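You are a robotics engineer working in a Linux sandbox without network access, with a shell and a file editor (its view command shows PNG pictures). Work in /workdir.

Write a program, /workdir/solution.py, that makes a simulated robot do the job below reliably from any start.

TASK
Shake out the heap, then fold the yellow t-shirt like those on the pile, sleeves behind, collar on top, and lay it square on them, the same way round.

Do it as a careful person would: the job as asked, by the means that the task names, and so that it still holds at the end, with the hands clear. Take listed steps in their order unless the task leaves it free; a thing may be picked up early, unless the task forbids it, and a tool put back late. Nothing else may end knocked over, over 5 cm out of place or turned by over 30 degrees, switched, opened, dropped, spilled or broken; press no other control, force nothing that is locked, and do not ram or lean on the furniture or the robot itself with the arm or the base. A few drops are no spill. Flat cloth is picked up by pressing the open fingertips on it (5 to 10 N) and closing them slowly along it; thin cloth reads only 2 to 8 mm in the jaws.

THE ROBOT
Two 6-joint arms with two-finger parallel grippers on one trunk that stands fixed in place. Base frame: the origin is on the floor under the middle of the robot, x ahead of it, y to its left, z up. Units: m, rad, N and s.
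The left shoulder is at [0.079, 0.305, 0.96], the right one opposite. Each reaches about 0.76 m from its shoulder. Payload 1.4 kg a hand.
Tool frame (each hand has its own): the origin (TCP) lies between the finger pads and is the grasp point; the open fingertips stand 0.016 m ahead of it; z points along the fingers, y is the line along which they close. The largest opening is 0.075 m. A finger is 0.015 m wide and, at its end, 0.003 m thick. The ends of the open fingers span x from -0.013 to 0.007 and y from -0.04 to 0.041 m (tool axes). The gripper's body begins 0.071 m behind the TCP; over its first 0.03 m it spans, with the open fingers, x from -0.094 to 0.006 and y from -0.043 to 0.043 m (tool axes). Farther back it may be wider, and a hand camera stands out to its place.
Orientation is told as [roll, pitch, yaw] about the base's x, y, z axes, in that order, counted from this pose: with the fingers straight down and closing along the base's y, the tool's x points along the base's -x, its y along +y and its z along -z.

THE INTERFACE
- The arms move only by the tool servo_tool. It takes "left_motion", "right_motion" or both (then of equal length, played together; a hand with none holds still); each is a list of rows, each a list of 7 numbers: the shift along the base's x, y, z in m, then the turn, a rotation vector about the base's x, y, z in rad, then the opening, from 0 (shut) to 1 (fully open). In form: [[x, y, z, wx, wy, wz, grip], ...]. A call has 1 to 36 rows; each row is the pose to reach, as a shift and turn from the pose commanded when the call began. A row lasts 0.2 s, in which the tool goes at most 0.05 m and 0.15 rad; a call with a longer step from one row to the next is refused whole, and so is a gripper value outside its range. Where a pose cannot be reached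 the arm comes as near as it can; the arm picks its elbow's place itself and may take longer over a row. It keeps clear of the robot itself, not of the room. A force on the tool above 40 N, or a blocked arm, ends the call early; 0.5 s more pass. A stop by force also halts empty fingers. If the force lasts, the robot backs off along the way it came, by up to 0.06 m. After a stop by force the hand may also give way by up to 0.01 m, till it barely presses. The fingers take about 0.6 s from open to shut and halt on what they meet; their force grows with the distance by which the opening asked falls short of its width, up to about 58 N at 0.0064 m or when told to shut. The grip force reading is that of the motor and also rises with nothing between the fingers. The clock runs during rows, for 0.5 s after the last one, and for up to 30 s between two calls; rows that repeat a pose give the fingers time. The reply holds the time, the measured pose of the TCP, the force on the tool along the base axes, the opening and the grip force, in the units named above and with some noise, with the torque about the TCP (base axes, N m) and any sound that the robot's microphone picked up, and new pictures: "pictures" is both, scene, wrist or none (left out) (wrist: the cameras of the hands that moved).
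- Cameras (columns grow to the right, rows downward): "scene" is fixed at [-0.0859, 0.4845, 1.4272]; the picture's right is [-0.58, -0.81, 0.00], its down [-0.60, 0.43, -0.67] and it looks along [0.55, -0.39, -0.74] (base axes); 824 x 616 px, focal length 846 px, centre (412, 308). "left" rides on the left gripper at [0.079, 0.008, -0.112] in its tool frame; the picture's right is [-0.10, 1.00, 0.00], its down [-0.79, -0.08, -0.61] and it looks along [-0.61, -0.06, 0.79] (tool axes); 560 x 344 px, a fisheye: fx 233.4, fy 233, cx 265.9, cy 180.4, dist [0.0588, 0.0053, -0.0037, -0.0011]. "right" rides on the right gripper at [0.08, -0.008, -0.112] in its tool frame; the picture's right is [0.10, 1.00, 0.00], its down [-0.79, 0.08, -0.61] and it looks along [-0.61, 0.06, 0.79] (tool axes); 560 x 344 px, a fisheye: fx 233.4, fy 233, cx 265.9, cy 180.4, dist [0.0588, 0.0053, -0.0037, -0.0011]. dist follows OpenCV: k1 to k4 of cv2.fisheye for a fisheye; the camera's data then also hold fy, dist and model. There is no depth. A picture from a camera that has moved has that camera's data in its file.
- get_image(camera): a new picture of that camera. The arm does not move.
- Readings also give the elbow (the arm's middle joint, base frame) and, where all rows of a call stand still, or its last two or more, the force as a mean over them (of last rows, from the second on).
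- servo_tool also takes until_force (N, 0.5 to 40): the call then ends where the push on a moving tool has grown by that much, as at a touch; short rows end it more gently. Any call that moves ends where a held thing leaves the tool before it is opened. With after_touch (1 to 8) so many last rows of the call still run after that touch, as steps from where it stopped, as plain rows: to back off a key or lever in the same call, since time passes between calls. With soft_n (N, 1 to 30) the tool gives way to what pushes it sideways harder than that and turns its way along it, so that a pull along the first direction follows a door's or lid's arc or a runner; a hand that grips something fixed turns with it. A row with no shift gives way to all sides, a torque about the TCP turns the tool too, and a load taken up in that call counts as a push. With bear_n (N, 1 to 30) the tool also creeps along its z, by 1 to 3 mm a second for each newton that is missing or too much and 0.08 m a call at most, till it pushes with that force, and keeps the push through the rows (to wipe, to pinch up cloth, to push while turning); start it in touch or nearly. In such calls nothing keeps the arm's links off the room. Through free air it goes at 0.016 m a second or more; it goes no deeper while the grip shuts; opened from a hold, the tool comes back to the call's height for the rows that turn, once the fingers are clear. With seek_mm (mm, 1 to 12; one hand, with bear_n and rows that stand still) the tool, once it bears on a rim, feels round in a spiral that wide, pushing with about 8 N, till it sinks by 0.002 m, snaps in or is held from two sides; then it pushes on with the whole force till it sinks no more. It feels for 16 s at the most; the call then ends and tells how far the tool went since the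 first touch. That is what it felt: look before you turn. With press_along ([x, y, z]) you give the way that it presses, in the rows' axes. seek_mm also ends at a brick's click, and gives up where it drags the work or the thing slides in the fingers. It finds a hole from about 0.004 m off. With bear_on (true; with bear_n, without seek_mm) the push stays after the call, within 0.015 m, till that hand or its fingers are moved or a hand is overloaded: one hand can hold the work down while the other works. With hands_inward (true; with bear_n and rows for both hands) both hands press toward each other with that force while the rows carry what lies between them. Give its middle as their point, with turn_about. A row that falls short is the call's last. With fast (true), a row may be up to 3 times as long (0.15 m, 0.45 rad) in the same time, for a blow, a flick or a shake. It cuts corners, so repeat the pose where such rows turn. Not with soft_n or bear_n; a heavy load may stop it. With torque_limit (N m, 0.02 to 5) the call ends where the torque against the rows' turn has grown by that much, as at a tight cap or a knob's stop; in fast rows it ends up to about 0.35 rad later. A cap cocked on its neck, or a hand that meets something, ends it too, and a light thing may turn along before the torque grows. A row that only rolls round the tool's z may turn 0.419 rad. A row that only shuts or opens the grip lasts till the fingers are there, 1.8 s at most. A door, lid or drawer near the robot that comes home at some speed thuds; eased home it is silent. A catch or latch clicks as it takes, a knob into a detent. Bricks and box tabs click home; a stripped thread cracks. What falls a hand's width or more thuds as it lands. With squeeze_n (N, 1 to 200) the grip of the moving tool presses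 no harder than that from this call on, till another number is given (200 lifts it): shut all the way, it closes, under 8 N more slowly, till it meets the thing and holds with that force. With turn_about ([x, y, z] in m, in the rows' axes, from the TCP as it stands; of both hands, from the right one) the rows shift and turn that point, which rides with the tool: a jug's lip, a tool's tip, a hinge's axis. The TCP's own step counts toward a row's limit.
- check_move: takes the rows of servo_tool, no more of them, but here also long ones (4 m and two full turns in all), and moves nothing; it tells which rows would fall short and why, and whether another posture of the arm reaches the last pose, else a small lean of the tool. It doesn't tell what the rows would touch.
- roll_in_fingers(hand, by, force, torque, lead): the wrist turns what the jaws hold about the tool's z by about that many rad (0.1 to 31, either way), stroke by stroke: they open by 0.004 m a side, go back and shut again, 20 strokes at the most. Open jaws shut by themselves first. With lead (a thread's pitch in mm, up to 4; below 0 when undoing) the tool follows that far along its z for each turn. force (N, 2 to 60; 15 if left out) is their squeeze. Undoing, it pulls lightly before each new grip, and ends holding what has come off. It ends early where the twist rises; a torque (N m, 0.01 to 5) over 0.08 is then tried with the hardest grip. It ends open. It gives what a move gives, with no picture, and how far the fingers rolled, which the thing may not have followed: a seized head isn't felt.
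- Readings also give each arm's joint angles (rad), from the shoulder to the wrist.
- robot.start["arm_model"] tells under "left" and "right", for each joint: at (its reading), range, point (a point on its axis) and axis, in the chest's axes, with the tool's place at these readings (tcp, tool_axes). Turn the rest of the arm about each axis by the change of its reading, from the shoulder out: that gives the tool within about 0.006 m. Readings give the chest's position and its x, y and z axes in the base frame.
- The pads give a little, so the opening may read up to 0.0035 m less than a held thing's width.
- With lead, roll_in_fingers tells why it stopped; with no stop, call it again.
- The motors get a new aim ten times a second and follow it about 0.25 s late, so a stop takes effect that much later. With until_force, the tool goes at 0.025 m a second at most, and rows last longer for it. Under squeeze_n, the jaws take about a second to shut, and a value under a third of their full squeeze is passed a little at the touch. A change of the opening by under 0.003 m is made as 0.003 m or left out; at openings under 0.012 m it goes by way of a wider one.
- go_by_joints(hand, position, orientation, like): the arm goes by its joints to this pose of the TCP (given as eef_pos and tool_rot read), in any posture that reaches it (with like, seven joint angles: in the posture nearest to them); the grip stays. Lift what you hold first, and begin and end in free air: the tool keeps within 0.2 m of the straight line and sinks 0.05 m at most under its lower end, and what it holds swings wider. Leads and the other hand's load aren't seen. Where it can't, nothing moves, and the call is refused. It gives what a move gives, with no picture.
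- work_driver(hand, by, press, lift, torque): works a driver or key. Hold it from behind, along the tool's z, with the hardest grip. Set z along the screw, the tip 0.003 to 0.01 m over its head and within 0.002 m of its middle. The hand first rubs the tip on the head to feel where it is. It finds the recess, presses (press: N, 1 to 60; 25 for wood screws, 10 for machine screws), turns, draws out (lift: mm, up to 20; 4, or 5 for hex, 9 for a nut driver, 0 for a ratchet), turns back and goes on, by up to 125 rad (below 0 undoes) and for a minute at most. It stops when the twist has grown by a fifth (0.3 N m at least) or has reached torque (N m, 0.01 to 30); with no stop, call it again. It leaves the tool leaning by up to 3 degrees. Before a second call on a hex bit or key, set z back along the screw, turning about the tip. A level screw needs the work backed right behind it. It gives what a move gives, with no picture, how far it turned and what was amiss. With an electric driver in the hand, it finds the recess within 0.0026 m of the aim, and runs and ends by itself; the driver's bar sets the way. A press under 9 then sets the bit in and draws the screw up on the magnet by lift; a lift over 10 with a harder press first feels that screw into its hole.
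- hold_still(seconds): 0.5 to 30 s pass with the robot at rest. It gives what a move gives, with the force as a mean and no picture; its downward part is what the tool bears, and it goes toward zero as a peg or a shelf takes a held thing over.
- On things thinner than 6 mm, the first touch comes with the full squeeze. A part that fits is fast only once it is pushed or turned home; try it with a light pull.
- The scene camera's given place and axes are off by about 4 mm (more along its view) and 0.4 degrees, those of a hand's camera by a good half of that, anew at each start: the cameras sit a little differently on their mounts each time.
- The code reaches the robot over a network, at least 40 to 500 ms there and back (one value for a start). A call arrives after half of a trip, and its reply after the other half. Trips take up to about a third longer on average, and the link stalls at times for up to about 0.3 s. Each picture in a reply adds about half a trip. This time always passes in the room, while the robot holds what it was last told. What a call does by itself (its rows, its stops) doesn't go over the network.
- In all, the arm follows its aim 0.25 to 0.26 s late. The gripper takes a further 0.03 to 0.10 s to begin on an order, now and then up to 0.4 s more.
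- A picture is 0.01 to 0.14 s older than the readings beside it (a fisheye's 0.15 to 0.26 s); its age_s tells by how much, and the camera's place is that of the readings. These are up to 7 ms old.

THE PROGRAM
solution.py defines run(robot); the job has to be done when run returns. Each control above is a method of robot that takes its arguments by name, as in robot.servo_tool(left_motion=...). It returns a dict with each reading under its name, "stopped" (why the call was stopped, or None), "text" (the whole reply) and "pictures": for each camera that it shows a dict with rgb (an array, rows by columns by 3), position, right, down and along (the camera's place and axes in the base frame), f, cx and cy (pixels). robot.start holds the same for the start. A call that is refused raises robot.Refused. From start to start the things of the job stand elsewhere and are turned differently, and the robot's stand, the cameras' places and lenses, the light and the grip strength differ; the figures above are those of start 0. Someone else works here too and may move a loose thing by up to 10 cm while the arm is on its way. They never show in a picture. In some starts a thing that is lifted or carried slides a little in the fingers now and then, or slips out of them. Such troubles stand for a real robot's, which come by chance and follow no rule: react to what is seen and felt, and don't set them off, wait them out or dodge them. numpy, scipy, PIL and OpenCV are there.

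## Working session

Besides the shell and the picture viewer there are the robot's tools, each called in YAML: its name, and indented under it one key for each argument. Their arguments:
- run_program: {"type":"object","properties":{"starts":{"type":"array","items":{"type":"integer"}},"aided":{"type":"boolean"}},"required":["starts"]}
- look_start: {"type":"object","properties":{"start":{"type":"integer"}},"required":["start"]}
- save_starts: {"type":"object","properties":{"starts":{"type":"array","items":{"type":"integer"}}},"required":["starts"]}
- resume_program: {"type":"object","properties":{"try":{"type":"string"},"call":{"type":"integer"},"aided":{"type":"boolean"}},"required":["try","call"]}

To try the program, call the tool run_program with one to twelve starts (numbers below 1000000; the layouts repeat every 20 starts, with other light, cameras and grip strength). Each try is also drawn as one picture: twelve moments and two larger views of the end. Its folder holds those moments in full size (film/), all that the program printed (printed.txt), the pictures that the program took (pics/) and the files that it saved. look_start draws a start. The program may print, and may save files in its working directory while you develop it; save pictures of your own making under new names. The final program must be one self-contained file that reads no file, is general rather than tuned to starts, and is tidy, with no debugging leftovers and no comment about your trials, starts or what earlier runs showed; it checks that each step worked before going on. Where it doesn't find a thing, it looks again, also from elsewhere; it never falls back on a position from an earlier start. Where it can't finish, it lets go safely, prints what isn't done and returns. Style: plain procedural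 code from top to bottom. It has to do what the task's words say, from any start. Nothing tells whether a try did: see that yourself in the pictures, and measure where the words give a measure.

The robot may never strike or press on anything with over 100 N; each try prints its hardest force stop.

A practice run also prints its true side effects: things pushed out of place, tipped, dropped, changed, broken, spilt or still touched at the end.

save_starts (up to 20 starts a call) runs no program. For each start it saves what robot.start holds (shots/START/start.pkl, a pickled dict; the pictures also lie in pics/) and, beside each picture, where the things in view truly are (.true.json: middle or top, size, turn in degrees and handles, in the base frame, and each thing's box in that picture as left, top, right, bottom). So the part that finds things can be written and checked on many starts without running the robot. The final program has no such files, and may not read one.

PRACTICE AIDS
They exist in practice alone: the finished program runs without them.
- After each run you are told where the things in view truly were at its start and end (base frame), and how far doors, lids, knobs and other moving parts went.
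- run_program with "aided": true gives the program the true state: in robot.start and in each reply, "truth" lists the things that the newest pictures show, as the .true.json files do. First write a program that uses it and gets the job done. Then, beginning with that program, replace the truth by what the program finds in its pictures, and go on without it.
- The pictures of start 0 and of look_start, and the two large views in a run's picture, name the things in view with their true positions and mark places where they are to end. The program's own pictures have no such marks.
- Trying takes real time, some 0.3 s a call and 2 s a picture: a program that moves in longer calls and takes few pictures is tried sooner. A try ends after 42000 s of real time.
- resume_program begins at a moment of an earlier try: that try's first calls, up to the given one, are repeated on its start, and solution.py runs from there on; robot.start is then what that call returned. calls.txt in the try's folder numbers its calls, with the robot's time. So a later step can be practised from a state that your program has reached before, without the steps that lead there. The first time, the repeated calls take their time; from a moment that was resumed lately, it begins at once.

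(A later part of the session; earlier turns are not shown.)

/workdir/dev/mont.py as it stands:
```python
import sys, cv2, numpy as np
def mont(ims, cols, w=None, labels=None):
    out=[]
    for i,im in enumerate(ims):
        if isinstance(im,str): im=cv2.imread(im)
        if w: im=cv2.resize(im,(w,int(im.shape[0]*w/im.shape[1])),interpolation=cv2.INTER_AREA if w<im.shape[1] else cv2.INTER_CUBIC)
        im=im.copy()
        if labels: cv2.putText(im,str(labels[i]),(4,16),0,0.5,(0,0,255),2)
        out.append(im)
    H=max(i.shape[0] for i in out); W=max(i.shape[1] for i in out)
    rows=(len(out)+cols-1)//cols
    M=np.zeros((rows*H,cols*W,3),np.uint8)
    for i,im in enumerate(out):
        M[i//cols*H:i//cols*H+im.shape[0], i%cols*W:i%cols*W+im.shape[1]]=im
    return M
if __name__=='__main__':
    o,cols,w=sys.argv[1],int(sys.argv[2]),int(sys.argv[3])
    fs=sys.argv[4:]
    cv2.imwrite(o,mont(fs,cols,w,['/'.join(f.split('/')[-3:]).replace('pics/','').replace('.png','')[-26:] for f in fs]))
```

```bash
cd /workdir; cat dev/m4*
```

```text
# ---------------------------------------------------------------- shaking out

def share_out(first, second):
    """Gives each of two grasps to the hand that can take it without the arms meeting; or None."""
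    best = (0.01, None)
    for grasps in (dict(left=first, right=second), dict(left=second, right=first)):
        across = unit(grasps["left"][0] - grasps["right"][0])
        found = {h: stance(h, edge + 0.022 * way + 0.008 * heading(azimuth(h, edge)), way, 0.04, TABLE_Z, -0.15 * side * across)
                 for (h, (edge, way)), side in zip(grasps.items(), (1, -1))}
        if all(found.values()) and across[1] > 0:
            gap = clearance({h: v[:2] for h, v in found.items()})
            log("   room", gap)  #DEV
            if gap > best[0]:
                best = (gap, grasps)
    return best[1]


def nearest(tips, xy):
    return min(tips, key=lambda tip: norm(tip[0] - xy))[:2]


def lay_by_tip(view, tips, held, tried):
    """Hangs the shirt from one tip and draws it out in a strip, which has its farthest corner for its other end."""
    held = np.array(held if held else [view["outline"].mean(0)])

    def cost(tip):
        edge, _, blunt = tip
        awkward = abs(norm(edge - BASE["left"][:2]) - 0.38) > 0.17
        return blunt - 0.5 * norm(held - edge).min() + 0.2 * awkward + sum(norm(xy - edge) < 0.04 for xy in tried)

    tips = [(edge, way) for edge, way, _ in sorted(tips, key=cost)
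            if stance("left", edge + 0.022 * way, way, 0.04, ground(edge))]
    if not tips:
        raise Trouble("the shirt is out of reach")
    tried.append(tips[0][0])
    pinch(view, {"left": tips[0]}, doubt=0.02)
    tried.clear()
    way = lay({"left": np.array([0.42, 0.6, 1.34])}, {"left": np.array([0.42, 0.07])})
    held = [fingertips("left")[:2]]
    release(["left"], 0.015 * way)
    return held


def take_pair(view, grasps, ends):
    """Pinches with both hands, their wrists set against the turn that they will make on the way to the ends."""
    turn = wrap(bearing(ends["left"] - ends["right"]) - bearing(grasps["left"][0] - grasps["right"][0]))
    rolls = {h: (azimuth(h, ends[h]) - azimuth(h, grasps[h][0]) - turn) / 2 for h in HANDS}
    pinch(view, grasps, lean=0.15, rolls=rolls)
    return norm(fingertips("left") - fingertips("right"))


def lay_by_pair(view, grasps):
    """Hangs the shirt from two tips and lays it away from the robot, so that what hung down lies near."""
    top, end = np.array([0.26, 0.3, 1.21]), np.array([0.6, 0.21])
    span = min(take_pair(view, grasps, both(end, 1.31, 0.45)) + 0.005, 0.47)
    way = lay(both(top, 1.31, span), both(end, 1.31, span))
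    held = [fingertips(h)[:2] for h in HANDS]
    release(HANDS, 0.015 * way)
    return held


def lay_by_hem(view, grasps):
    """Hangs the shirt from its hem and lays it flat toward the robot."""
    top, end, span = np.array([0.68, 0.17, 1.23]), np.array([0.29, 0.315]), SHIRT_WIDTH - 0.035
    span = min(take_pair(view, grasps, both(end, 1.22, span)) + 0.04, span)
    way = lay(both(top, 1.22, span), both(end, 1.22, span))
    held = [fingertips(h)[:2] for h in HANDS]
    release(HANDS, 0.015 * way)
    return held


def change_hands(view, grasps):
    """Lays the hem down so that each hand can take the corner that the other one had."""
    top, end, span = np.array([0.33, 0.43, 1.2]), np.array([0.39, 0.3]), SHIRT_WIDTH - 0.035
    span = min(take_pair(view, grasps, both(end, 1.05, span)) + 0.02, span)
    way = lay(both(top, 1.1, span), both(end, 1.05, span))
    pivot = fingertips("right")[:2]
    release(["right"], 0.015 * way)
    play(parking())
    arc = [at(pivot + (span - 0.01) * heading(a), TABLE_Z + 0.035) for a in np.linspace(1.05, -0.8, 7)[1:]]
    carry({"left": (arc[:-1], pose_at("left", arc[-1], turned_yaw("left", arc[-1], -1.85)))}, 0.035)
    held = [fingertips("left")[:2], pivot]
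    release(["left"], 0.015 * unit(arc[-1] - arc[-2])[:2])
    return held


def lies_flat(view, frame, tries):
    patch = view["patch"]
    body = share(patch, frame, (-0.14, 0.14), (0.008, 0.36))
    corner = min(share(patch, frame, (s * 0.125, s * 0.145), (0.005, 0.025)) for s in (1, -1))
    length = min(ends_at(view, frame, s * 0.075)[1] for s in (1, -1))
    sleeve = min(share(patch, frame, (s * 0.165, s * 0.215), (0.22, 0.42)) for s in (1, -1))
    log("FLAT? body %.3f corner %.2f length %.3f sleeve %.2f" % (body, corner, length, sleeve), frame)  #DEV
    return body > 0.99 and corner > 0.7 and length > SHIRT_LENGTH - 0.03 and sleeve > (0.08 if tries < 3 else 0.02)


def shake_out():
    """Lifts, shakes and lays the shirt until it lies flat on its front, hem near. Gives the view and the hem's frame."""
    last, held, tried, pairs, hems = None, [], [], 0, 0
    for _ in range(25):
        if S["reply"]["t"] > S["limit"]: raise SystemError("time cap")  #DEV
        try:
            view = overview("after_%s" % last)
            tips = find_tips(view)
            hem = find_hem(view, tips)
            printed = print_of(view, view["yellow"])[1]
            log("STATE", last, "hem", hem, "print", printed)  #DEV
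            grasps, wrong_way = None, False
            if hem:
                frame, width = hem
                squared = square_up(view, frame, (1, -1))
                if last == "hem" and printed < 0.0003 and lies_flat(view, squared, hems):
                    return view, squared
                corners = [(world([u, ends_at(view, frame, u)[0]], frame), frame[1])
                           for u in (width / 2 - 0.02, 0.02 - width / 2)]
                if last == "change":
                    held = [edge for edge, _ in corners]
                elif hems < 7:
                    grasps = share_out(*corners)
                    wrong_way = grasps and (printed > 0.002) != (grasps["right"] is corners[0])
            if last == "change":
                grasps = share_out(*(nearest(tips, xy) for xy in held))
            if grasps:
                last, hems = "change" if wrong_way else "hem", hems + 1
                log("MOVE", last)  #DEV
                held = change_hands(view, grasps) if wrong_way else lay_by_hem(view, grasps)
                continue
            if last == "tip":
                far = max(tips, key=lambda tip: norm(tip[0] - held[0]))[:2]
                near = nearest(tips, held[0])
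                log("   strip", norm(far[0] - near[0]))  #DEV
                grasps = share_out(far, near) if norm(far[0] - near[0]) > 0.43 else None
            elif last == "pair" and pairs < 4:
                depths = [abs(local(tip[0], (held[0], unit(held[1] - held[0])))[0]) for tip in tips]
                peak = tips[np.argmax(depths)][:2]
                far = nearest(tips, max(held, key=lambda xy: norm(xy - peak[0])))
                log("   peak", max(depths), peak, far)  #DEV
                grasps = share_out(peak, far) if max(depths) > 0.17 else None
            if grasps:
                last, pairs = "pair", pairs + 1
                log("MOVE", last)  #DEV
                held = lay_by_pair(view, grasps)
            else:
                last, pairs, hems = "tip", 0, 0
                log("MOVE", last)  #DEV
                held = lay_by_tip(view, tips, held, tried)
        except Trouble as trouble:
            print("While shaking out:", str(trouble)[:70])
            log("TROUBLE", trouble)  #DEV
            let_go()
            last = None
    raise Trouble("the shirt would not lie flat")


# ---------------------------------------------------------------- folding

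def side_seen(frame, side, along):
    """How far out the folded side lies within a stretch of the frame, in a new close picture."""
    close = colours(from_above(picture("left", "over"), TABLE_Z + 0.006))
    cloth = cv2.morphologyEx(close["yellow"].astype(np.uint8), cv2.MORPH_OPEN, disc(0.004)) > 0
    u, w = local(GRID[cloth & grown(close["wood"], CELL)], frame).T
    u = side * u[(w > along[0]) & (w < along[1]) & (side * u > 0.04) & (side * u < 0.2)]
    return np.quantile(u, 0.35) if len(u) > 5 else 0.0


def fold_in(view, frame, side, point, to_along, watched):
    """Turns a point of the shirt's edge over onto its back, so that the side comes to the width of the pile."""
    inward = -side * left_of(frame[1])
    shift = pinch(view, {"left": (world(point, frame), inward)})["left"]
    frame = (frame[0] + shift, frame[1])
    span = max(2 * (abs(point[0]) - 0.018) - FOLDED_WIDTH, 0.035)
    turn_over(["left"], span * inward + (to_along - point[1]) * frame[1])
    for _ in range(3):
        excess = side_seen(frame, side, watched) - FOLDED_WIDTH / 2
        log("excess", excess)  #DEV
        if excess < 0.005:
            break
        p, R = measured("left")
        carry({"left": ([], pose_at("left", p + at(min(1.8 * excess, 0.06) * inward, 0), *split(R)))}, 0.03)
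    release(["left"], 0.01 * inward)


def fold_sides(view, frame):
    """Folds each side with its sleeve onto the back."""
    for side, others in ((1, (-1,)), (-1, ())):
        point = outermost(view, frame, side, (0.22, 0.44))
        log("MOVE sleeve", side, point)  #DEV
        fold_in(view, frame, side, point, np.clip(point[1], 0.3, 0.35), (0.3, 0.38))
        for turn in range(4):
            view = overview("side")
            frame = square_up(view, frame, others)
            S["frame"] = frame  #DEV
            corner = outermost(view, frame, side, (0.012, 0.035))
            point = outermost(view, frame, side, (0.02, 0.44))
            log("FRAME", frame, "corner", corner, "widest", point)  #DEV
            if abs(point[0]) < FOLDED_WIDTH / 2 + 0.016 or turn == 3:
                break
            if abs(corner[0]) > 0.125:
                point = np.array([corner[0], 0.028])
            log("MOVE tuck", side, point)  #DEV
            fold_in(view, frame, side, point, point[1], (point[1] - 0.025, point[1] + 0.03))
    return view, frame


def near_corners(view, frame):
    """Grasps for both hands at the near end of the narrow shirt."""
    start = ends_at(view, frame, 0)[0]
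    sides = np.array([outermost(view, frame, s, (start, start + 0.05))[0] for s in (1, -1)])
    half = np.clip((sides[0] - sides[1]) / 2 - 0.02, 0.068, 0.08)
    return {h: (world([u, ends_at(view, frame, u)[0]], frame), frame[1])
            for h, u in zip(HANDS, sides.mean() + np.array([half, -half]))}


def fold_in_half(view, frame):
    """Folds the hem onto the shoulders."""
    log("MOVE half")  #DEV
    pinch(view, near_corners(view, frame), bite=0.026, lean=0.3)
    turn_over(HANDS, 0.355 * frame[1], rise=0.7, height=0.022, lean=0.3, step=0.04)
    release(HANDS, 0.01 * frame[1])
    view = overview("half", TABLE_Z + 0.015)
    size = np.ptp(local(view["outline"], frame), axis=0)
    log("HALF", size)  #DEV
    if np.any(np.abs(size - [FOLDED_WIDTH, FOLDED_LENGTH]) > 0.06):
        raise Trouble("the fold came out askew")
    return view


def turn_face_up(view, frame):
    """Lifts the folded shirt by its fold and lays it down on its other side."""
    log("MOVE flip")  #DEV
    pinch(view, near_corners(view, frame), opening=0.05, bite=0.03, lean=0.3, doubt=0.02)
    now = {h: measured(h) for h in HANDS}
    across = (now["left"][0] - now["right"][0])[:2]
    up, down = {}, {}
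    for h, side in zip(HANDS, (1, -1)):
        y = 0.26 + side * (norm(across) / 2 + 0.002)
        yaw = split(now[h][1])[0] + np.pi / 2 - bearing(across)
        up[h] = ([now[h][0] + at(0.05 * frame[1], 0.13), now[h][0] + at(0.03 * frame[1], 0.23)],
                 pose_at(h, np.array([0.31, y, 0.985]), yaw, (0, -0.3 * side)))
        down[h] = ([np.array([0.35, y, 0.92])], pose_at(h, np.array([0.495, y, 0.775]), yaw, (-0.4, -0.3 * side)))
    carry(up, 0.04)
    carry(down, 0.03)
    release(HANDS, (0.015, 0), 0.04)


# ---------------------------------------------------------------- stacking

def pile_in(cam):
    return find_folded(read_view([cam], PILE_Z - 0.01), "pale")


def find_pile():
    """Finds the pile from above, then measures its place from close by. Gives the picture from above."""
    for spin in (1.7, 2.1, 1.3, 0.9, 1.7):
        cam = look(spin, "pile")
        pile = pile_in(cam)
        if pile and abs(spin - spin_for(pile[0])) > 0.3:
            cam = look(spin_for(pile[0]), "pile")
            pile = pile_in(cam)
        if not pile:
            continue
        hover = pose_at("left", at(pile[0] - 0.04 * pile[1], PILE_Z + 0.08), bearing(pile[1]) + np.pi / 2)
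        play({"left": swing("left", hover, 0.1)}, rest=2)
        close = colours(from_above(picture("left", "pileclose"), PILE_Z - 0.008))
        score, S["pile"] = fit_folded((close["pale"] | close["blue"]) * 1.0 - close["wood"], [pile], 0.04)
        log("PILE", pile, "close", S["pile"], score, "true", S.get("true pile"))  #DEV
        if score > 0.3:
            return cam
    raise Trouble("the pile is not to be seen")


def tow_path(start, way, pile):
    """The fingers' path and heading that bring the shirt, trailing behind them, round and straight onto the pile."""
    trail, count = 0.15, 60
    first = bearing(way)
    last = first + 2 + wrap(bearing(-pile[1]) - first - 2)
    goal = pile[0] - (FOLDED_LENGTH / 2 - 0.012) * pile[1]

    def unroll(x):
        angles = np.interp(np.linspace(0, 1, count), np.linspace(0, 1, len(x) + 1), [first, *x[1:], last])
        ways = heading(angles)
        tail = start - trail * way + (np.cumsum(ways, 0) - way) * x[0] / (count - 1)
        return tail + trail * ways, angles, np.linspace(x[0], 0, count)

    def faults(x):
        path, angles, left = unroll(x)
        flank = path - 0.05 * heading(angles) + 0.11 * left_of(heading(angles))
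        return np.concatenate([
            200 * (path[-1] - goal), [x[0]],
            0.3 * np.diff(angles) / math.sqrt(x[0] / count),
            (angles - last) * np.interp(left, [0.08, 0.18, 0.28], [5, 1, 0]),
            40 * np.maximum(norm(path - BASE["left"][:2]) - 0.63, 0),
            20 * np.maximum(0.03 - off_pile(flank, pile), 0) * np.interp(left, [0.25, 0.35], [0, 1])])

    guess = [1.3 * norm(goal - start) + 0.1, *np.linspace(first, last, 16)[1:-1]]
    return unroll(least_squares(faults, guess, bounds=([0.02] + [-np.inf] * 14, np.inf)).x)


def tow(path, angles, left, pile):
    """Draws the held shirt along the path, low over the table and lifted over the pile's edge."""
    heights = np.minimum(np.interp(off_pile(path, pile), [0, 0.04, 0.07, 0.1], [0.822, 0.81, 0.775, 0.752]),
                         np.interp(left, [0, 0.08, 0.15], [0.795, 0.8, 0.822]))
    poses = [measured("left")]
    yaws = split(poses[0][1])[0] + angles - angles[0]
    for xy, yaw, z in list(zip(path, yaws, heights))[1:]:
        lean = 0.7 * split(poses[-1][1])[1]
        R = pose_at("left", at(xy, z + 0.016), yaw, lean, 0.01 * (z < 0.78))[1]
        poses.append((at(xy, z) - 0.016 * R[:, 2], R))
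    climb = max(1, int(np.argmax(heights > 0.76)))
    if climb > 1:
        move_held(into_rows({"left": poses[:climb]}, 0, 0.03))
        snap("left", "foot")  #DEV
    move_held(into_rows({"left": poses[climb - 1:]}, 0, 0.02))
    snap("left", "towed")  #DEV


def stack():
    """Draws the folded shirt by its fold onto the pile and checks how it lies there."""
    above = find_pile()
    view = overview("flipped", TABLE_Z + 0.015)
    folded = find_folded(view, "yellow")
    if not folded:
        raise Trouble("the folded shirt does not show its front")
    log("MOVE tow")  #DEV
    edge = world([0, ends_at(view, folded, 0)[0]], folded)
    pinch(view, {"left": (edge, folded[1])}, opening=0.05, bite=0.03, rolls={"left": -1.5}, doubt=0.02)
    tow(*tow_path(fingertips("left")[:2], -folded[1], S["pile"]), S["pile"])
    release(["left"], -0.005 * S["pile"][1], 0.04)
    pile = pile_in(above)
    view = read_view([look(spin_for(pile[0]), "final")], PILE_Z + 0.012)
    folded = find_folded(view, "yellow")
    log("FINAL", folded and (local(folded[0], pile), wrap(bearing(folded[1]) - bearing(pile[1]))), S.get("truth"), S.get("true pile"))  #DEV


def run(robot):
    S.update(robot=robot, reply=robot.start, grip={h: 1.0 for h in HANDS}, pile=None,
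             weight=np.eye(3) / 0.05 ** 2, evidence=np.zeros(3))
    S["origin"] = {h: measured(h) for h in HANDS}
    S["limit"] = 260  #DEV
    for _ in range(1):
        try:
            view, frame = shake_out()
            view, frame = fold_sides(view, frame)
            turn_face_up(fold_in_half(view, frame), frame)
            stack()
            return
        except Trouble as trouble:
            print("Starting over:", trouble)
            log("TROUBLE", trouble)  #DEV
            let_go()
        except Exception as e:  #DEV
            import traceback  #DEV
            log(traceback.format_exc())  #DEV
            print(repr(e))  #DEV
            return  #DEV
    print("The shirt is not folded and stacked.")
```

```bash
cd /workdir; ls runs; ls runs/019_start10; python3 dev/story.py runs/019_*; cat dev/story.py dev/shapes.py dev/raw.py dev/lib2.py
```

```text
002_start1
003_start0
004_start15
005_start11
005_start12
005_start14
005_start15
006_start0
006_start1
006_start12
006_start15
006_start17
006_start3
006_start7
006_start9
007_start0
007_start10
007_start11
007_start12
007_start13
007_start14
007_start16
007_start17
007_start19
007_start2
007_start6
007_start9
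008_start10
009_start10
010_start0
010_start10
010_start11
010_start12
010_start13
010_start14
010_start16
010_start17
011_start10
012_start10
013_start10
014_start10
015_start10
016_start0
016_start1
016_start10
016_start11
016_start2
016_start3
016_start4
016_start5
016_start6
016_start7
016_start8
016_start9
017_start0
017_start1
017_start2
018_start17
018_start3
019_start0
019_start1
019_start10
019_start11
019_start2
019_start3
019_start4
019_start5
019_start6
019_start7
019_start8
019_start9
calls.txt
film
film.png
log.txt
pics
printed.txt
shot_001_003_left_after_None.pkl
shot_002_007_left_hover.pkl
shot_003_022_scene_hang.pkl
shot_004_033_left_after_tip.pkl
shot_005_038_left_hover.pkl
shot_006_038_right_hover.pkl
shot_007_052_scene_hang.pkl
shot_008_062_left_after_pair.pkl
shot_009_066_left_hover.pkl
shot_010_081_scene_hang.pkl
shot_011_092_left_after_tip.pkl
shot_012_094_left_more.pkl
shot_013_100_left_hover.pkl
shot_014_100_right_hover.pkl
shot_015_108_left_empty.pkl
shot_016_124_scene_hang.pkl
shot_017_134_left_after_pair.pkl
shot_018_139_left_hover.pkl
shot_019_139_right_hover.pkl
shot_020_155_scene_hang.pkl
shot_021_165_left_after_pair.pkl
shot_022_170_left_hover.pkl
shot_023_170_right_hover.pkl
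shot_024_185_scene_hang.pkl
shot_025_195_left_after_pair.pkl
shot_026_199_left_hover.pkl
shot_027_199_right_hover.pkl
shot_028_214_scene_hang.pkl
shot_029_224_left_after_pair.pkl
shot_030_229_left_hover.pkl
shot_031_229_right_hover.pkl
shot_032_245_scene_hang.pkl
shot_033_254_left_after_hem.pkl
shot_034_259_left_hover.pkl
shot_035_270_left_over.pkl
shot_036_277_left_side.pkl
shot_037_282_left_hover.pkl
shot_038_293_left_over.pkl
shot_039_300_left_side.pkl
shot_040_305_left_hover.pkl
shot_041_316_left_over.pkl
shot_042_317_left_over.pkl
shot_043_324_left_side.pkl
shot_044_329_left_hover.pkl
shot_045_340_left_over.pkl
shot_046_347_left_side.pkl
shot_047_352_left_hover.pkl
shot_048_362_left_over.pkl
shot_049_369_left_side.pkl
shot_050_374_left_hover.pkl
shot_051_374_right_hover.pkl
shot_052_391_left_half.pkl
shot_053_395_left_hover.pkl
shot_054_395_right_hover.pkl
shot_055_418_left_pile.pkl
shot_056_421_left_pileclose.pkl
shot_057_426_left_flipped.pkl
shot_058_433_left_hover.pkl
shot_059_449_left_foot.pkl
shot_060_454_left_towed.pkl
shot_061_461_left_final.pkl
solution.py
start0 3:tip 35:pair 65:tip 96:pair H- 126:hem H- [1.000 1.00 0.416 0.32] 160:sleeve 184:tuck 207:tuck El 240:tuck 264:sleeve 283:tuck 301:tuck 324:tuck 347:half HALF [0.222 0.203] 370:flip !(refused: row 1 steps farther than a row can; not) | end 380
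start1 3:tip !(row 3 (left hand): the force on the tool passed ) 16:tip 47:pair 73:pair !(row 4 (left hand): the force on the tool passed ) 107:tip 140:pair 172:pair H- 203:hem H+ 228:change SystemError: time cap | end 264
start10 3:tip 33:pair 62:tip 94:pair El 134:pair 165:pair 195:pair H- 224:hem H- [1.000 1.00 0.413 0.18] 254:sleeve 277:tuck 300:tuck 324:sleeve 347:tuck 369:half HALF [0.214 0.208] 391:flip 426:tow FINAL ([-0.011, -0.013]), -0.017453292519943098) {'name': 'yellow t-sh | end 461
start11 3:tip 34:pair H- 66:pair H- 98:pair El El El !(the fingers got no hold on the shirt) H- 135:tip 163:tip 196:pair H- 227:hem H+ 259:change SystemError: time cap | end 295
start2 3:tip 35:pair 66:tip 99:pair H- 134:hem 165:tip 202:pair 232:pair SystemError: time cap | end 260
start3 3:tip 33:pair 61:pair Er !(row 7 (left hand): the held thing left the tool;) 93:tip 123:pair 154:pair 184:pair H- 212:hem H- [1.000 1.00 0.407 0.25] 240:sleeve El El El !(the fingers got no hold on the shirt) | end 261
start4 3:tip 33:pair 63:pair 94:pair 124:pair 154:tip 181:tip 213:pair !(row 6 (left hand): the held thing left the tool;) 237:tip SystemError: time cap | end 264
start5 3:tip 40:pair 70:pair El El El !(the fingers got no hold on the shirt) 104:tip 138:pair 169:pair H- 200:hem H- [1.000 0.99 0.426 0.43] 229:sleeve El El El !(the fingers got no hold on the shirt) | end 253
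start6 3:tip 33:pair Er 72:pair Er Er 115:pair Er 153:pair H+ 185:tip 217:pair 244:pair Er SystemError: time cap | end 281
start7 3:tip 33:tip 67:pair 97:pair H- 128:hem H+ 158:change H- 196:hem H+ 226:change !(refused: row 1 steps farther than a row can; not) H+ 238:change !(refused: row 1 steps farther than a row can; not) H+ 250:change !(refused: row 1 steps farther than a row can; not) H+ 262:change !(refused: row 1 steps farther than a row can; not) SystemError: time cap | end 270
start8 3:tip 34:pair 66:pair 95:pair El El El !(the fingers got no hold on the shirt) 130:tip 161:pair H- 191:hem H- [1.000 0.91 0.422 0.28] 220:sleeve El El 254:tuck 276:tuck 298:tuck 321:sleeve 340:tuck 362:tuck 385:tuck El El 417:half HALF [0.214 0.214] 439:flip !(the shirt's edge is out of reach) | end 439
start9 3:tip 32:pair El El 78:tip 110:pair El El El !(the fingers got no hold on the shirt) 150:tip 181:pair H- 210:pair 238:pair SystemError: time cap | end 262
import sys,re
for d in sys.argv[1:]:
    t=0; out=[]
    for l in open(d+'/log.txt'):
        m=re.match(r'  t=([\d.]+)',l)
        if m: t=float(m[1]); continue
        l=re.sub(r'array\(|np\.float\d+','',l.strip())
        if l.startswith('MOVE'): out.append('%d:%s'%(t,l.split()[1]))
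        elif l.startswith('EMPTY'): out.append('E'+''.join(h[0] for h in re.findall('left|right',l)))
        elif l.startswith('TROUBLE'): out.append('!(%s)'%l[8:].replace('a move was ','').replace('stopped: stopped in ','')[:48])
        elif l.startswith('FLAT'): out.append('[%s]'%' '.join(l.split()[2:9:2]))
        elif l.startswith('STATE') and 'hem None' not in l: out.append('H%s'%('+' if float(l.split()[-1])>0.002 else '-' if float(l.split()[-1])<0.0003 else '?'))
        elif l.startswith(('HALF','FINAL','CHECK')): out.append(l[:70])
        elif 'Error' in l and 'raise' not in l: out.append(l[:60])
    print(d.split('_')[-1],' '.join(out),'| end %d'%t)
import sys; sys.path.insert(0,'/workdir/dev')
from lib2 import *
m=load('m1','m2',quiet='-v' not in sys.argv); ims=[]
args=[a for a in sys.argv[1:] if a!='-v']
cols,scale=int(args[0]),float(args[1]); fs=args[2:]
for f in fs:
    d=shot(f); cam=cam_of(m,d); v=m.read_view([cam],0.744)
    im=v['top'][...,::-1].copy()
    if len(v['outline']):
        m.log(name(f))
        tips=m.find_tips(v); hem=m.find_hem(v,tips)
        for p,w,b in tips: cv2.line(im,px(p),px(p-0.02*w),(255,255,255),1)
        if hem:
            fr=m.square_up(v,hem[0],(1,-1)); box(m,im,fr,0.155,0,0.425,(0,0,255))
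    t=truth_of(d); 
    if t:
        for i,k in enumerate(t['own_corners']+[t['neck']]): cv2.circle(im,px(k),2,(0,0,255),-1)
    im=crop(im,0.12,0.82,-0.12,0.68,scale)
    if t:
        for i,k in enumerate(t['own_corners']+[t['neck']]): cv2.putText(im,'0123N'[i],(int((0.68-k[1])/0.002*scale)+3,int((0.82-k[0])/0.002*scale)),0,0.4,(255,0,0),1)
    ims.append(im)
cv2.imwrite('/workdir/view/a.png',mont(ims,cols,None,[name(f) for f in fs]))
import sys,pickle,cv2
sys.path.insert(0,'/workdir/dev')
from mont import mont
cols,w=int(sys.argv[1]),int(sys.argv[2]); fs=sys.argv[3:]; ims=[]
for f in fs:
    d=pickle.load(open(f,'rb')); im=d['cam']['rgb'][...,::-1]
    ims.append(im if d['hand']=='scene' else im[::-1,::-1])
cv2.imwrite('/workdir/view/a.png',mont(ims,cols,w,[f.split('/')[-2][4:]+' '+f.split('/')[-1][5:-4] for f in fs]))
import sys,glob,pickle,numpy as np,cv2,types
sys.path.insert(0,'/workdir/dev')
from mont import mont
def load(*names,quiet=False):
    m=types.ModuleType('m'); g=m.__dict__
    exec(compile(''.join(open('/workdir/dev/%s.py'%n).read() for n in names),'joined','exec'),g)
    g['log']=(lambda *a:None) if quiet else print
    g['keep']=lambda *a:None
    return m
def shot(f): return pickle.load(open(f,'rb'))
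def cam_of(m,d):
    """runs the program's own picture() on a saved shot"""
    h=d['hand']; p,R=d['pose']
    class Rb:
        def get_image(s,camera): return dict(pictures={h:d['cam']})
    m.S.update(robot=Rb(),reply={h+'_eef_pos':p,h+'_tool_rot':m.Rotation.from_matrix(R@m.DOWN).as_euler('xyz'),h+'_opening':d['opening']})
    cam=m.picture(h)
    if 'weight' in d: m.S.update(weight=d['weight'],evidence=d['evidence'])
    else: m.S.update(weight=np.eye(3)*400,evidence=400*cam['axes'].T@d.get('turn',np.zeros(3)))
    return cam
def crop(im,x0=0.1,x1=0.85,y0=-0.1,y1=0.7,scale=1.0):
    i=lambda v:int(round((v+0.25)/0.002))
    im=np.ascontiguousarray(im[max(0,i(y0)):i(y1),max(0,i(x0)):i(x1)].swapaxes(0,1)[::-1,::-1])
    return cv2.resize(im,None,fx=scale,fy=scale,interpolation=cv2.INTER_AREA if scale<1 else cv2.INTER_LINEAR) if scale!=1 else im
def px(xy): return tuple(int(round((v+0.25)/0.002)) for v in xy[:2])
def truth_of(d,name='yellow'):
    for t in d.get('truth') or []:
        if name in t['name']: return t
def name(f): return f.split('/')[-2][4:]+' '+f.split('/')[-1][5:-4].replace('_left','').replace('_right','R')
def box(m,im,frame,hw,w0,w1,col):
    cv2.polylines(im,[np.int32([px(m.world(q,frame)) for q in ((hw,w0),(hw,w1),(-hw,w1),(-hw,w0))])],True,col,1)
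```

```bash
cd /workdir; cut -c1-260 runs/019_start10/log.txt | sed -n '/MOVE sleeve/,$p' | head -220
```

```text
MOVE sleeve 1 [0.196 0.309]
PINCH left (array([0.64, 0.42]), array([-0.306, -0.952])) (-0.29972387827095387, array([ 0.513, -0.203]))
  t=259.4 (12s) left to [0.636 0.42  0.817] y-0.3 [ 0.5 -0.2] err [0.002 0.001 0.002] [-0.003 -0.009  0.014] F [-1.2, -0.2, 2.0] open 0.0399   
shift left [0.002 0.004] agree 0.97
eps [-0.005 -0.024 -0.037]
  t=261.2 (8s) left to [0.634 0.425 0.764] y-0.3 [ 0.5 -0.2] err [-0.001  0.    -0.   ] [0.002 0.    0.002] F [-4.3, -2.6, 2.2] open 0.0399   
  t=268.0 (140s) left to [0.634 0.404 0.754] y-0.3 [ 0.5 -0.2] err [ 0.016  0.002 -0.001] [ 0.015 -0.045 -0.007] F [0.7, 2.8, 9.4] open 0.003   
   TEXT  ['stopped', 'text', 't', "left joints allow a turn about the tool's z of", 'truth', 'pictures']
  t=270.6 (48s) left to [0.601 0.236 0.767] y-0.3 [0.4 0.6] err [ 0.003 -0.002 -0.002] [-0.008  0.004 -0.008] F [-2.4, 0.8, 2.5] open 0.003   
SNAP 35 over left [[0.242, 0.198, 0.746], [0.413, 0.47, 0.742], [0.639, 0.269, 0.76], [0.523, 0.094, 0.741]] [0.686, 0.201, 0.742] 0.71 0.793
excess 0.0029198441155167815
  t=273.2 (40s) left to [0.581 0.198 0.885] y-0.3 [0.5 0.6] err [-0.002  0.001 -0.008] [0.001 0.004 0.008] F [7.0, -2.9, -1.7] open 0.035   
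  t=277.9 (13s) left to [0.407 0.204 1.251] y1.7 [ 0.8 -0.2] err [0.002 0.001 0.004] [ 0.012 -0.004 -0.003] F [-1.4, -0.4, -3.5] open 0.0076   
  t=277.9 (13s) right to [ 0.38 -0.23  0.98] y0.3 [0. 0.] err [0.001 0.001 0.002] [-0.002 -0.001  0.002] F [-3.9, -1.6, -0.8] open 0.0068   
SNAP 36 side left [[0.241, 0.198, 0.745], [0.41, 0.472, 0.742], [0.639, 0.267, 0.76], [0.523, 0.094, 0.741]] [0.687, 0.2, 0.742] 0.72 0.787
FRAME (array([0.319, 0.346]), array([ 0.894, -0.447])) corner [0.143 0.029] widest [0.143 0.042]
MOVE tuck 1 [0.143 0.028]
PINCH left (array([0.408, 0.461]), array([-0.447, -0.894])) (-0.4639504317872285, array([-0.018, -0.036]))
  t=282.9 (13s) left to [0.405 0.461 0.816] y-0.5 [-0. -0.] err [-0.    -0.001  0.002] [ 0.007 -0.006  0.009] F [0.0, 0.0, 2.3] open 0.0395   
shift left [-0.004  0.002] agree 0.98
eps [-0.006 -0.024 -0.037]
  t=284.6 (9s) left to [0.401 0.463 0.764] y-0.5 [-0. -0.] err [ 0. -0.  0.] [0.001 0.007 0.003] F [-2.0, -1.1, 2.2] open 0.0395   
  t=291.5 (138s) left to [0.392 0.445 0.752] y-0.5 [-0. -0.] err [0.002 0.005 0.004] [ 0.026 -0.011 -0.011] F [3.4, 1.8, 8.6] open 0.003   
   TEXT  ['stopped', 'text', 't', "left joints allow a turn about the tool's z of", 'truth', 'pictures']
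  t=293.1 (33s) left to [0.363 0.387 0.769] y-0.5 [0.3 0.5] err [-0.     0.    -0.004] [-0.006  0.002 -0.007] F [-0.6, -0.3, 2.6] open 0.0023   
SNAP 38 over left [[0.241, 0.204, 0.745], [0.37, 0.392, 0.758], [0.639, 0.267, 0.76], [0.523, 0.094, 0.741]] [0.687, 0.2, 0.742] 0.7 0.786
excess 0.004521695082522162
  t=295.8 (37s) left to [0.346 0.355 0.884] y-0.5 [0.3 0.5] err [-0.001 -0.001 -0.   ] [ 0.002  0.001 -0.005] F [-0.2, 0.1, -4.0] open 0.0353   
  t=300.6 (12s) left to [0.407 0.204 1.251] y1.7 [ 0.8 -0.2] err [ 0.002 -0.001  0.001] [-0.002  0.    -0.004] F [0.0, -1.6, -0.7] open 0.0068   
  t=300.6 (12s) right to [ 0.38 -0.23  0.98] y0.3 [0. 0.] err [-0. -0.  0.] [ 0.001  0.004 -0.001] F [4.9, 1.4, 1.2] open 0.0068   
SNAP 39 side left [[0.241, 0.204, 0.745], [0.37, 0.386, 0.756], [0.639, 0.267, 0.76], [0.523, 0.094, 0.741]] [0.687, 0.2, 0.742] 0.7 0.786
FRAME (array([0.319, 0.349]), array([ 0.888, -0.459])) corner [0.099 0.024] widest [0.123 0.354]
MOVE tuck 1 [0.123 0.354]
PINCH left (array([0.69 , 0.295]), array([-0.459, -0.888])) (-0.461394595348148, array([ 0.652, -0.373]))
  t=305.6 (12s) left to [0.684 0.297 0.816] y-0.5 [ 0.7 -0.4] err [-0.003  0.002  0.002] [-0.001  0.003  0.017] F [0.2, 0.3, 2.2] open 0.0395   
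shift left [-0.     0.008] agree 0.97
eps [-0.009 -0.024 -0.04 ]
  t=307.2 (9s) left to [0.679 0.308 0.762] y-0.5 [ 0.7 -0.4] err [ 0.002 -0.    -0.001] [-0.003  0.002  0.   ] F [1.1, 0.8, 2.0] open 0.0395   
  t=314.1 (149s) left to [0.677 0.286 0.754] y-0.5 [ 0.7 -0.4] err [ 0.025 -0.007 -0.004] [ 0.    -0.062 -0.011] F [-8.3, 1.2, 8.6] open 0.0027   
   TEXT  ['stopped', 'text', 't', "left joints allow a turn about the tool's z of", 'truth', 'pictures']
  t=316.0 (39s) left to [0.685 0.236 0.765] y-0.5 [0.8 0.4] err [ 0.001 -0.001 -0.001] [-0.001  0.004 -0.004] F [-11.8, 3.8, 2.1] open 0.0023   
SNAP 41 over left [[0.258, 0.213, 0.746], [0.398, 0.388, 0.755], [0.661, 0.239, 0.759], [0.524, 0.094, 0.744]] [0.706, 0.181, 0.744] 0.68 0.781
excess 0.014959010514429966
  t=317.2 (24s) left to [0.674 0.21  0.764] y-0.5 [0.8 0.4] err [ 0.001  0.001 -0.002] [ 0.007  0.002 -0.005] F [10.6, -3.3, -4.0] open 0.0023   
SNAP 42 over left [[0.258, 0.215, 0.746], [0.401, 0.387, 0.754], [0.651, 0.222, 0.759], [0.523, 0.093, 0.742]] [0.694, 0.165, 0.748] 0.66 0.78
excess -0.0019189046387403236
  t=319.9 (43s) left to [0.634 0.185 0.878] y-0.5 [0.8 0.4] err [-0.003 -0.001 -0.003] [-0.002  0.004 -0.007] F [4.3, -2.5, -2.9] open 0.0353   
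  t=324.8 (13s) left to [0.407 0.204 1.251] y1.7 [ 0.8 -0.2] err [ 0.003 -0.     0.001] [0.    0.007 0.003] F [-1.5, -0.2, -4.9] open 0.0068   
  t=324.8 (13s) right to [ 0.38 -0.23  0.98] y0.3 [0. 0.] err [ 0.001 -0.     0.002] [ 0.003 -0.001 -0.002] F [-2.7, 0.1, -0.8] open 0.0068   
SNAP 43 side left [[0.258, 0.215, 0.746], [0.401, 0.387, 0.755], [0.649, 0.218, 0.759], [0.523, 0.093, 0.742]] [0.69, 0.16, 0.748] 0.67 0.781
FRAME (array([0.346, 0.355]), array([ 0.861, -0.509])) corner [0.1   0.026] widest [0.107 0.105]
MOVE sleeve -1 [-0.165  0.284]
PINCH left (array([0.507, 0.068]), array([0.509, 0.861])) (-0.5355527412291331, array([ 0.106, -0.017]))
  t=329.8 (12s) left to [0.506 0.071 0.817] y-0.5 [ 0.1 -0.1] err [-0.001 -0.001  0.004] [ 0.005 -0.002  0.007] F [0.0, -0.3, 1.7] open 0.0399   
shift left [0.004 0.004] agree 0.99
eps [-0.011 -0.024 -0.042]
  t=331.4 (11s) left to [0.509 0.075 0.765] y-0.5 [ 0.1 -0. ] err [ 0. -0. -0.] [-0.011  0.002 -0.003] F [-0.2, 0.1, 2.2] open 0.0399   
  t=338.3 (177s) left to [0.521 0.091 0.753] y-0.5 [ 0.1 -0. ] err [-0.001 -0.002  0.004] [ 0.004 -0.     0.005] F [-1.6, -1.2, 7.2] open 0.0034   
   TEXT  ['stopped', 'text', 't', "left joints allow a turn about the tool's z of", 'truth', 'pictures']
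  t=340.2 (36s) left to [0.587 0.179 0.772] y-0.5 [ 0.2 -0.5] err [ 0.     0.001 -0.003] [0.018 0.01  0.005] F [-2.0, 0.1, 3.5] open 0.0034   
SNAP 45 over left [[0.303, 0.203, 0.744], [0.401, 0.385, 0.754], [0.653, 0.218, 0.757], [0.575, 0.135, 0.774]] [0.693, 0.162, 0.749] 0.54 0.787
excess -0.0076419482367704045
  t=342.8 (44s) left to [0.585 0.207 0.887] y-0.5 [ 0.3 -0.4] err [-0.001 -0.002 -0.005] [-0.008 -0.002 -0.007] F [0.5, -0.6, -3.9] open 0.0353   
  t=347.1 (11s) left to [0.407 0.204 1.251] y1.7 [ 0.8 -0.2] err [ 0.002 -0.     0.004] [ 0.007 -0.003 -0.004] F [-3.4, 2.7, -6.8] open 0.0068   
  t=347.1 (11s) right to [ 0.38 -0.23  0.98] y0.3 [0. 0.] err [0.    0.001 0.   ] [0.002 0.001 0.004] F [1.5, 0.2, 1.0] open 0.0068   
SNAP 46 side left [[0.3, 0.201, 0.743], [0.401, 0.385, 0.754], [0.654, 0.219, 0.756], [0.577, 0.139, 0.778]] [0.692, 0.162, 0.75] 0.54 0.786
FRAME (array([0.351, 0.353]), array([ 0.86 , -0.511])) corner [-0.153  0.033] widest [-0.154  0.037]
MOVE tuck -1 [-0.153  0.028]
PINCH left (array([0.297, 0.207]), array([0.511, 0.86 ])) (-0.5363310906473683, array([0.02 , 0.034]))
  t=352.4 (15s) left to [0.295 0.21  0.816] y-0.5 [0. 0.] err [-0.001 -0.    -0.   ] [-0.001 -0.005  0.009] F [0.9, 0.2, 1.9] open 0.0399   
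shift left [-0.006  0.008] agree 0.99
eps [-0.01  -0.024 -0.039]
  t=354.0 (10s) left to [0.289 0.218 0.764] y-0.5 [0. 0.] err [-0.     0.001 -0.001] [-0.001 -0.004  0.   ] F [0.5, -1.8, -0.2] open 0.0399   
  t=360.9 (121s) left to [0.299 0.235 0.752] y-0.5 [0. 0.] err [-0.003 -0.     0.006] [-0.     0.017  0.005] F [-2.2, -0.9, 9.5] open 0.0023   
   TEXT  ['stopped', 'text', 't', "left joints allow a turn about the tool's z of", 'truth', 'pictures']
  t=362.6 (31s) left to [0.342 0.313 0.771] y-0.5 [-0.3 -0.5] err [-0.001  0.002 -0.001] [ 0.008 -0.006 -0.002] F [-4.7, -2.5, 2.2] open 0.0023   
SNAP 48 over left [[0.351, 0.307, 0.757], [0.399, 0.381, 0.754], [0.653, 0.219, 0.756], [0.576, 0.139, 0.778]] [0.692, 0.162, 0.75] 0.51 0.786
excess -0.012642518888964074
  t=365.2 (36s) left to [0.359 0.345 0.889] y-0.5 [-0.3 -0.5] err [ 0.005 -0.003 -0.002] [-0.007  0.006  0.   ] F [-2.3, -1.7, -2.4] open 0.035   
  t=369.9 (14s) left to [0.407 0.204 1.251] y1.7 [ 0.8 -0.2] err [-0.004  0.     0.001] [ 0.003  0.004 -0.008] F [0.5, 1.6, -2.1] open 0.008   
  t=369.9 (14s) right to [ 0.38 -0.23  0.98] y0.3 [0. 0.] err [0. 0. 0.] [0.002 0.001 0.004] F [-1.3, -0.3, -0.6] open 0.0068   
SNAP 49 side left [[0.344, 0.307, 0.755], [0.4, 0.382, 0.754], [0.653, 0.219, 0.756], [0.576, 0.139, 0.778]] [0.692, 0.162, 0.75] 0.52 0.786
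FRAME (array([0.347, 0.355]), array([ 0.84 , -0.543])) corner [-0.101  0.023] widest [-0.103  0.098]
MOVE half
PINCH left (array([0.392, 0.418]), array([ 0.84 , -0.543])) (0.9911022169932373, array([-0.13 , -0.273]))
PINCH right (array([0.302, 0.286]), array([ 0.84 , -0.543])) (1.0117512409025045, array([0.408, 0.57 ]))
  t=374.2 (10s) left to [0.394 0.412 0.819] y1.0 [-0.1 -0.3] err [-0.     0.003  0.002] [0.002 0.003 0.007] F [-4.2, -2.1, 1.7] open 0.0403   
  t=374.2 (10s) right to [0.304 0.279 0.817] y1.0 [0.4 0.6] err [ 0.    -0.001  0.004] [-0.001  0.002  0.001] F [0.6, 2.1, 1.7] open 0.0399   
shift left [-0.002 -0.004] agree 0.99
shift right [0.002 0.006] agree 0.98
eps [-0.009 -0.024 -0.039]
  t=376.4 (15s) left to [0.393 0.41  0.767] y1.0 [-0.1 -0.3] err [ 0.001  0.    -0.001] [-0.001 -0.003  0.   ] F [-5.6, -3.5, 2.8] open 0.0403   
  t=376.4 (15s) right to [0.303 0.281 0.763] y1.0 [0.4 0.6] err [0.003 0.005 0.004] [ 0.025 -0.016 -0.004] F [3.5, 8.2, 2.4] open 0.0399   
  t=383.3 (182s) left to [0.408 0.396 0.755] y1.0 [-0.1 -0.3] err [-0.003 -0.003  0.007] [-0.023  0.007  0.   ] F [-1.1, 1.7, 8.6] open 0.0027   
  t=383.3 (182s) right to [0.324 0.276 0.754] y1.0 [0.4 0.6] err [0.003 0.015 0.011] [ 0.061 -0.018  0.002] F [-5.3, -7.0, 10.1] open 0.0042   
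   TEXT  ['stopped', 'text', 't', "left joints allow a turn about the tool's z of", "right joints allow a turn about the tool's z of", 'truth', 'pictures']
  t=386.6 (61s) left to [0.692 0.197 0.782] y1.0 [ 0.6 -0.1] err [ 0.001 -0.002 -0.002] [-0.001 -0.003 -0.008] F [-8.8, 1.6, 1.5] open 0.0027   
  t=386.6 (61s) right to [0.623 0.097 0.783] y1.0 [0.6 0.8] err [-0.003 -0.004 -0.006] [-0.027  0.02  -0.008] F [-12.7, -7.5, 3.3] open 0.0038   
  t=388.9 (40s) left to [0.673 0.194 0.899] y1.0 [ 0.6 -0.1] err [-0.002 -0.002 -0.007] [-0.001  0.004  0.002] F [-4.9, 0.4, -3.4] open 0.0353   
  t=388.9 (40s) right to [0.602 0.05  0.891] y1.0 [0.5 0.8] err [ 0.003 -0.    -0.004] [ 0.003 -0.009  0.001] F [6.2, 4.3, -3.4] open 0.035   
  t=391.9 (6s) left to [0.407 0.204 1.251] y1.7 [ 0.8 -0.2] err [0.003 0.003 0.006] [ 0.005 -0.004  0.002] F [0.2, -0.7, -3.0] open 0.0068   
  t=391.9 (6s) right to [ 0.38 -0.23  0.98] y0.3 [0. 0.] err [-0.001  0.001  0.002] [0.013 0.004 0.005] F [4.1, 1.3, 1.6] open 0.008   
SNAP 52 half left [[0.658, 0.132, 0.761], [0.719, 0.195, 0.748], [0.655, 0.217, 0.753], [0.593, 0.125, 0.763]] [0.692, 0.161, 0.748] 0.27 0.791
HALF [0.214 0.208]
MOVE flip
PINCH left (array([0.568, 0.321]), array([ 0.84 , -0.543])) (1.0011623301781092, array([0.142, 0.147]))
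PINCH right (array([0.481, 0.187]), array([ 0.84 , -0.543])) (1.0128952508007192, array([0.434, 0.613]))
  t=395.8 (7s) left to [0.571 0.317 0.817] y1.0 [0.1 0.1] err [-0.002 -0.003  0.   ] [-0.001 -0.001  0.007] F [-11.6, -0.9, -1.1] open 0.0505   
  t=395.8 (7s) right to [0.481 0.179 0.816] y1.0 [0.4 0.6] err [-0.001 -0.002  0.003] [ 0.001 -0.002 -0.015] F [0.1, -0.5, 2.6] open 0.0498   
shift left [0.004 0.01 ] agree 0.99
shift right [-0.   -0.01] agree 0.97
eps [-0.01  -0.024 -0.04 ]
  t=397.9 (14s) left to [0.574 0.326 0.765] y1.0 [0.1 0.1] err [0.002 0.    0.002] [-0.    -0.001  0.002] F [-1.1, -0.4, 3.4] open 0.0505   
  t=397.9 (14s) right to [0.478 0.165 0.763] y1.0 [0.4 0.6] err [0.003 0.004 0.003] [ 0.009 -0.013  0.006] F [-8.8, -8.3, 5.0] open 0.0498   
  t=404.7 (147s) left to [0.597 0.314 0.753] y1.0 [0.1 0.1] err [0.007 0.001 0.004] [ 0.002 -0.031 -0.008] F [-3.0, 1.1, 8.4] open 0.0068   
  t=404.7 (147s) right to [0.504 0.158 0.754] y1.0 [0.4 0.6] err [0.009 0.015 0.009] [ 0.056 -0.03   0.009] F [-7.5, -7.1, 9.9] open 0.0068   
   TEXT  ['stopped', 'text', 't', "left joints allow a turn about the tool's z of", "right joints allow a turn about the tool's z of", 'truth', 'pictures']
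  t=408.5 (74s) left to [0.31  0.346 0.985] y1.6 [ 0.  -0.3] err [-0.     0.002 -0.005] [ 0.005  0.006 -0.005] F [4.2, 1.4, 2.0] open 0.0061   
  t=408.5 (74s) right to [0.31  0.174 0.985] y1.6 [0.2 0.5] err [-0.001  0.    -0.005] [0.002 0.005 0.001] F [-4.3, -10.1, -4.5] open 0.0065   
  t=411.2 (64s) left to [0.495 0.346 0.775] y1.6 [-0.2 -0.3] err [ 0.    -0.001  0.003] [-0.014 -0.012 -0.002] F [-3.5, -1.3, 3.0] open 0.0061   
  t=411.2 (64s) right to [0.495 0.174 0.775] y1.6 [0.1 0.8] err [ 0.    -0.001  0.002] [-0.009 -0.004 -0.004] F [-8.8, -7.3, 2.3] open 0.0065   
  t=413.5 (43s) left to [0.519 0.358 0.895] y1.6 [ 0.  -0.2] err [-0.     0.001 -0.005] [0.015 0.006 0.002] F [-5.3, -2.8, -1.1] open 0.0403   
  t=413.5 (43s) right to [0.506 0.136 0.895] y1.6 [0.1 0.9] err [ 0.001 -0.002 -0.007] [-0.012  0.003  0.007] F [1.5, 1.7, -2.1] open 0.0403   
  t=418.0 (11s) left to [0.11  0.656 1.251] y-2.9 [0.1 0.8] err [ 0.001 -0.001  0.001] [ 0.003 -0.004 -0.007] F [1.0, 0.4, -2.9] open 0.0084   
  t=418.0 (11s) right to [ 0.38 -0.23  0.98] y0.3 [0. 0.] err [0.    0.001 0.001] [-0.001 -0.004 -0.001] F [5.4, 1.1, 1.3] open 0.0068   
SNAP 55 pile left [[0.352, 0.179, 0.753], [0.358, 0.349, 0.747], [0.392, 0.287, 0.747], [0.388, 0.178, 0.752]] [0.313, 0.284, 0.742] 0.31 0.789
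FOLDED pale (array([0.063, 0.554]), array([0.609, 0.793])) score 0.75 print [ 0.003 -0.031] 0.0033599999999999997
  t=421.5 (9s) left to [0.038 0.523 0.862] y2.5 [0. 0.] err [-0.001 -0.     0.   ] [ 0.002 -0.004  0.014] F [1.1, 0.6, 1.4] open 0.0084   
SNAP 56 pileclose left [[0.352, 0.179, 0.753], [0.358, 0.349, 0.747], [0.392, 0.287, 0.747], [0.388, 0.178, 0.752]] [0.313, 0.284, 0.742] 0.31 0.789
PILE (array([0.063, 0.554]), array([0.609, 0.793])) close (array([0.061, 0.546]), array([0.609, 0.793])) 0.5763771 true {'name': 'folded white t-shirt', 'centre': [0.048, 0.572, 0.771], 'size': [0.189, 0.229, 0.021], 'yaw': -40.0, 'tilt': 0, 'foot_top_z': [0.7
  t=426.3 (11s) left to [0.407 0.204 1.251] y1.7 [ 0.8 -0.2] err [ 0.001 -0.002 -0.   ] [ 0.01   0.001 -0.009] F [-2.5, -0.3, -5.1] open 0.0084   
  t=426.3 (11s) right to [ 0.38 -0.23  0.98] y0.3 [0. 0.] err [ 0.    -0.     0.001] [-0.001 -0.003 -0.003] F [3.2, 1.3, 1.0] open 0.0068   
SNAP 57 flipped left [[0.352, 0.179, 0.753], [0.358, 0.349, 0.747], [0.392, 0.287, 0.747], [0.388, 0.178, 0.752]] [0.313, 0.284, 0.742] 0.31 0.789
FOLDED yellow (array([0.416, 0.258]), array([-1.,  0.])) score 0.81 print [-0.014 -0.015] 0.002508
MOVE tow
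PINCH left (array([0.528, 0.258]), array([-1.,  0.])) (-1.5707963267948957, array([-0.04, -0.  ]))
  t=433.2 (17s) left to [0.524 0.261 0.816] y-1.6 [-0.  0.] err [-0.001  0.001  0.002] [-0.005 -0.003  0.007] F [-0.5, 0.6, 3.3] open 0.0502   
shift left [-0.    -0.002] agree 0.97
eps [-0.01  -0.024 -0.04 ]
  t=434.8 (13s) left to [0.524 0.259 0.764] y-1.6 [-0. -0.] err [0. 0. 0.] [-0.002 -0.005 -0.   ] F [-0.5, 0.8, 2.5] open 0.0502   
  t=441.7 (173s) left to [0.498 0.259 0.752] y-1.6 [-0. -0.] err [0.008 0.002 0.004] [ 0.021 -0.025 -0.005] F [-3.2, 0.7, 7.8] open 0.0053   
   TEXT  ['stopped', 'text', 't', "left joints allow a turn about the tool's z of", 'truth', 'pictures']
  t=449.1 (157s) left to [0.149 0.763 0.768] y1.7 [0.  0.1] err [ 0.002  0.003 -0.005] [ 0.003 -0.013 -0.015] F [1.7, 10.3, 0.1] open 0.003   
SNAP 59 foot left [[0.295, 0.888, 0.753], [0.317, 0.721, 0.749], [0.275, 0.776, 0.746], [0.258, 0.882, 0.752]] [0.353, 0.788, 0.742] 0.31 0.787
  t=454.8 (142s) left to [0.004 0.475 0.805] y2.5 [-0.4 -0.8] err [-0.    -0.005  0.006] [-0.029 -0.006  0.008] F [0.9, 1.3, 7.0] open 0.003   
SNAP 60 towed left [[0.023, 0.651, 0.781], [0.158, 0.551, 0.769], [0.082, 0.559, 0.788], [0.003, 0.624, 0.796]] [0.123, 0.615, 0.762] 0.28 0.831
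  t=457.3 (65s) left to [0.02  0.507 0.925] y2.5 [-0.3 -0.5] err [-0.004  0.004 -0.006] [0.024 0.025 0.006] F [-0.2, 4.7, -0.4] open 0.0399   
FOLDED pale (array([0.063, 0.554]), array([0.609, 0.793])) score 0.75 print [ 0.003 -0.031] 0.0033599999999999997
  t=461.3 (90s) left to [0.071 0.66  1.251] y-2.7 [-0.   0.8] err [-0.001 -0.001  0.   ] [ 0.005  0.006 -0.   ] F [0.4, -1.4, -3.5] open 0.0076   
  t=461.3 (90s) right to [ 0.38 -0.23  0.98] y0.3 [0. 0.] err [-0.001 -0.001  0.001] [-0.001  0.002 -0.005] F [-0.2, 0.0, 0.3] open 0.0068   
SNAP 61 final left [[0.026, 0.65, 0.773], [0.159, 0.549, 0.765], [0.084, 0.558, 0.786], [0.005, 0.627, 0.793]] [0.122, 0.611, 0.762] 0.29 0.83
FOLDED yellow (array([0.064, 0.537]), array([0.623, 0.783])) score 0.85 print [-0.013 -0.013] 0.002636
FINAL (array([-0.011, -0.013]), -0.017453292519943098) {'name': 'yellow t-shirt', 'centre': [0.042, 0.545, 0.791], 'corners': [[-0.082, 0.526, 0.799], [0.07, 0.431, 0.791], [0.184, 0.562, 0.759], [0.023, 0.677, 0.765]], 'top_z': 0.83, 'own_corners': [[0.026, 0
```

```bash
cd /workdir; python3 dev/raw.py 3 560 runs/019_start10/shot_0{33,35,36,39,41,43,45,49,52,57,60,61}*; cat runs/019_start10/printed.txt | tail -5; tail -3 runs/019_start10/calls.txt | cut -c1-300
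```

```text
181 457.3 s servo_tool
182 461.3 s servo_tool
183 461.4 s get_image
```

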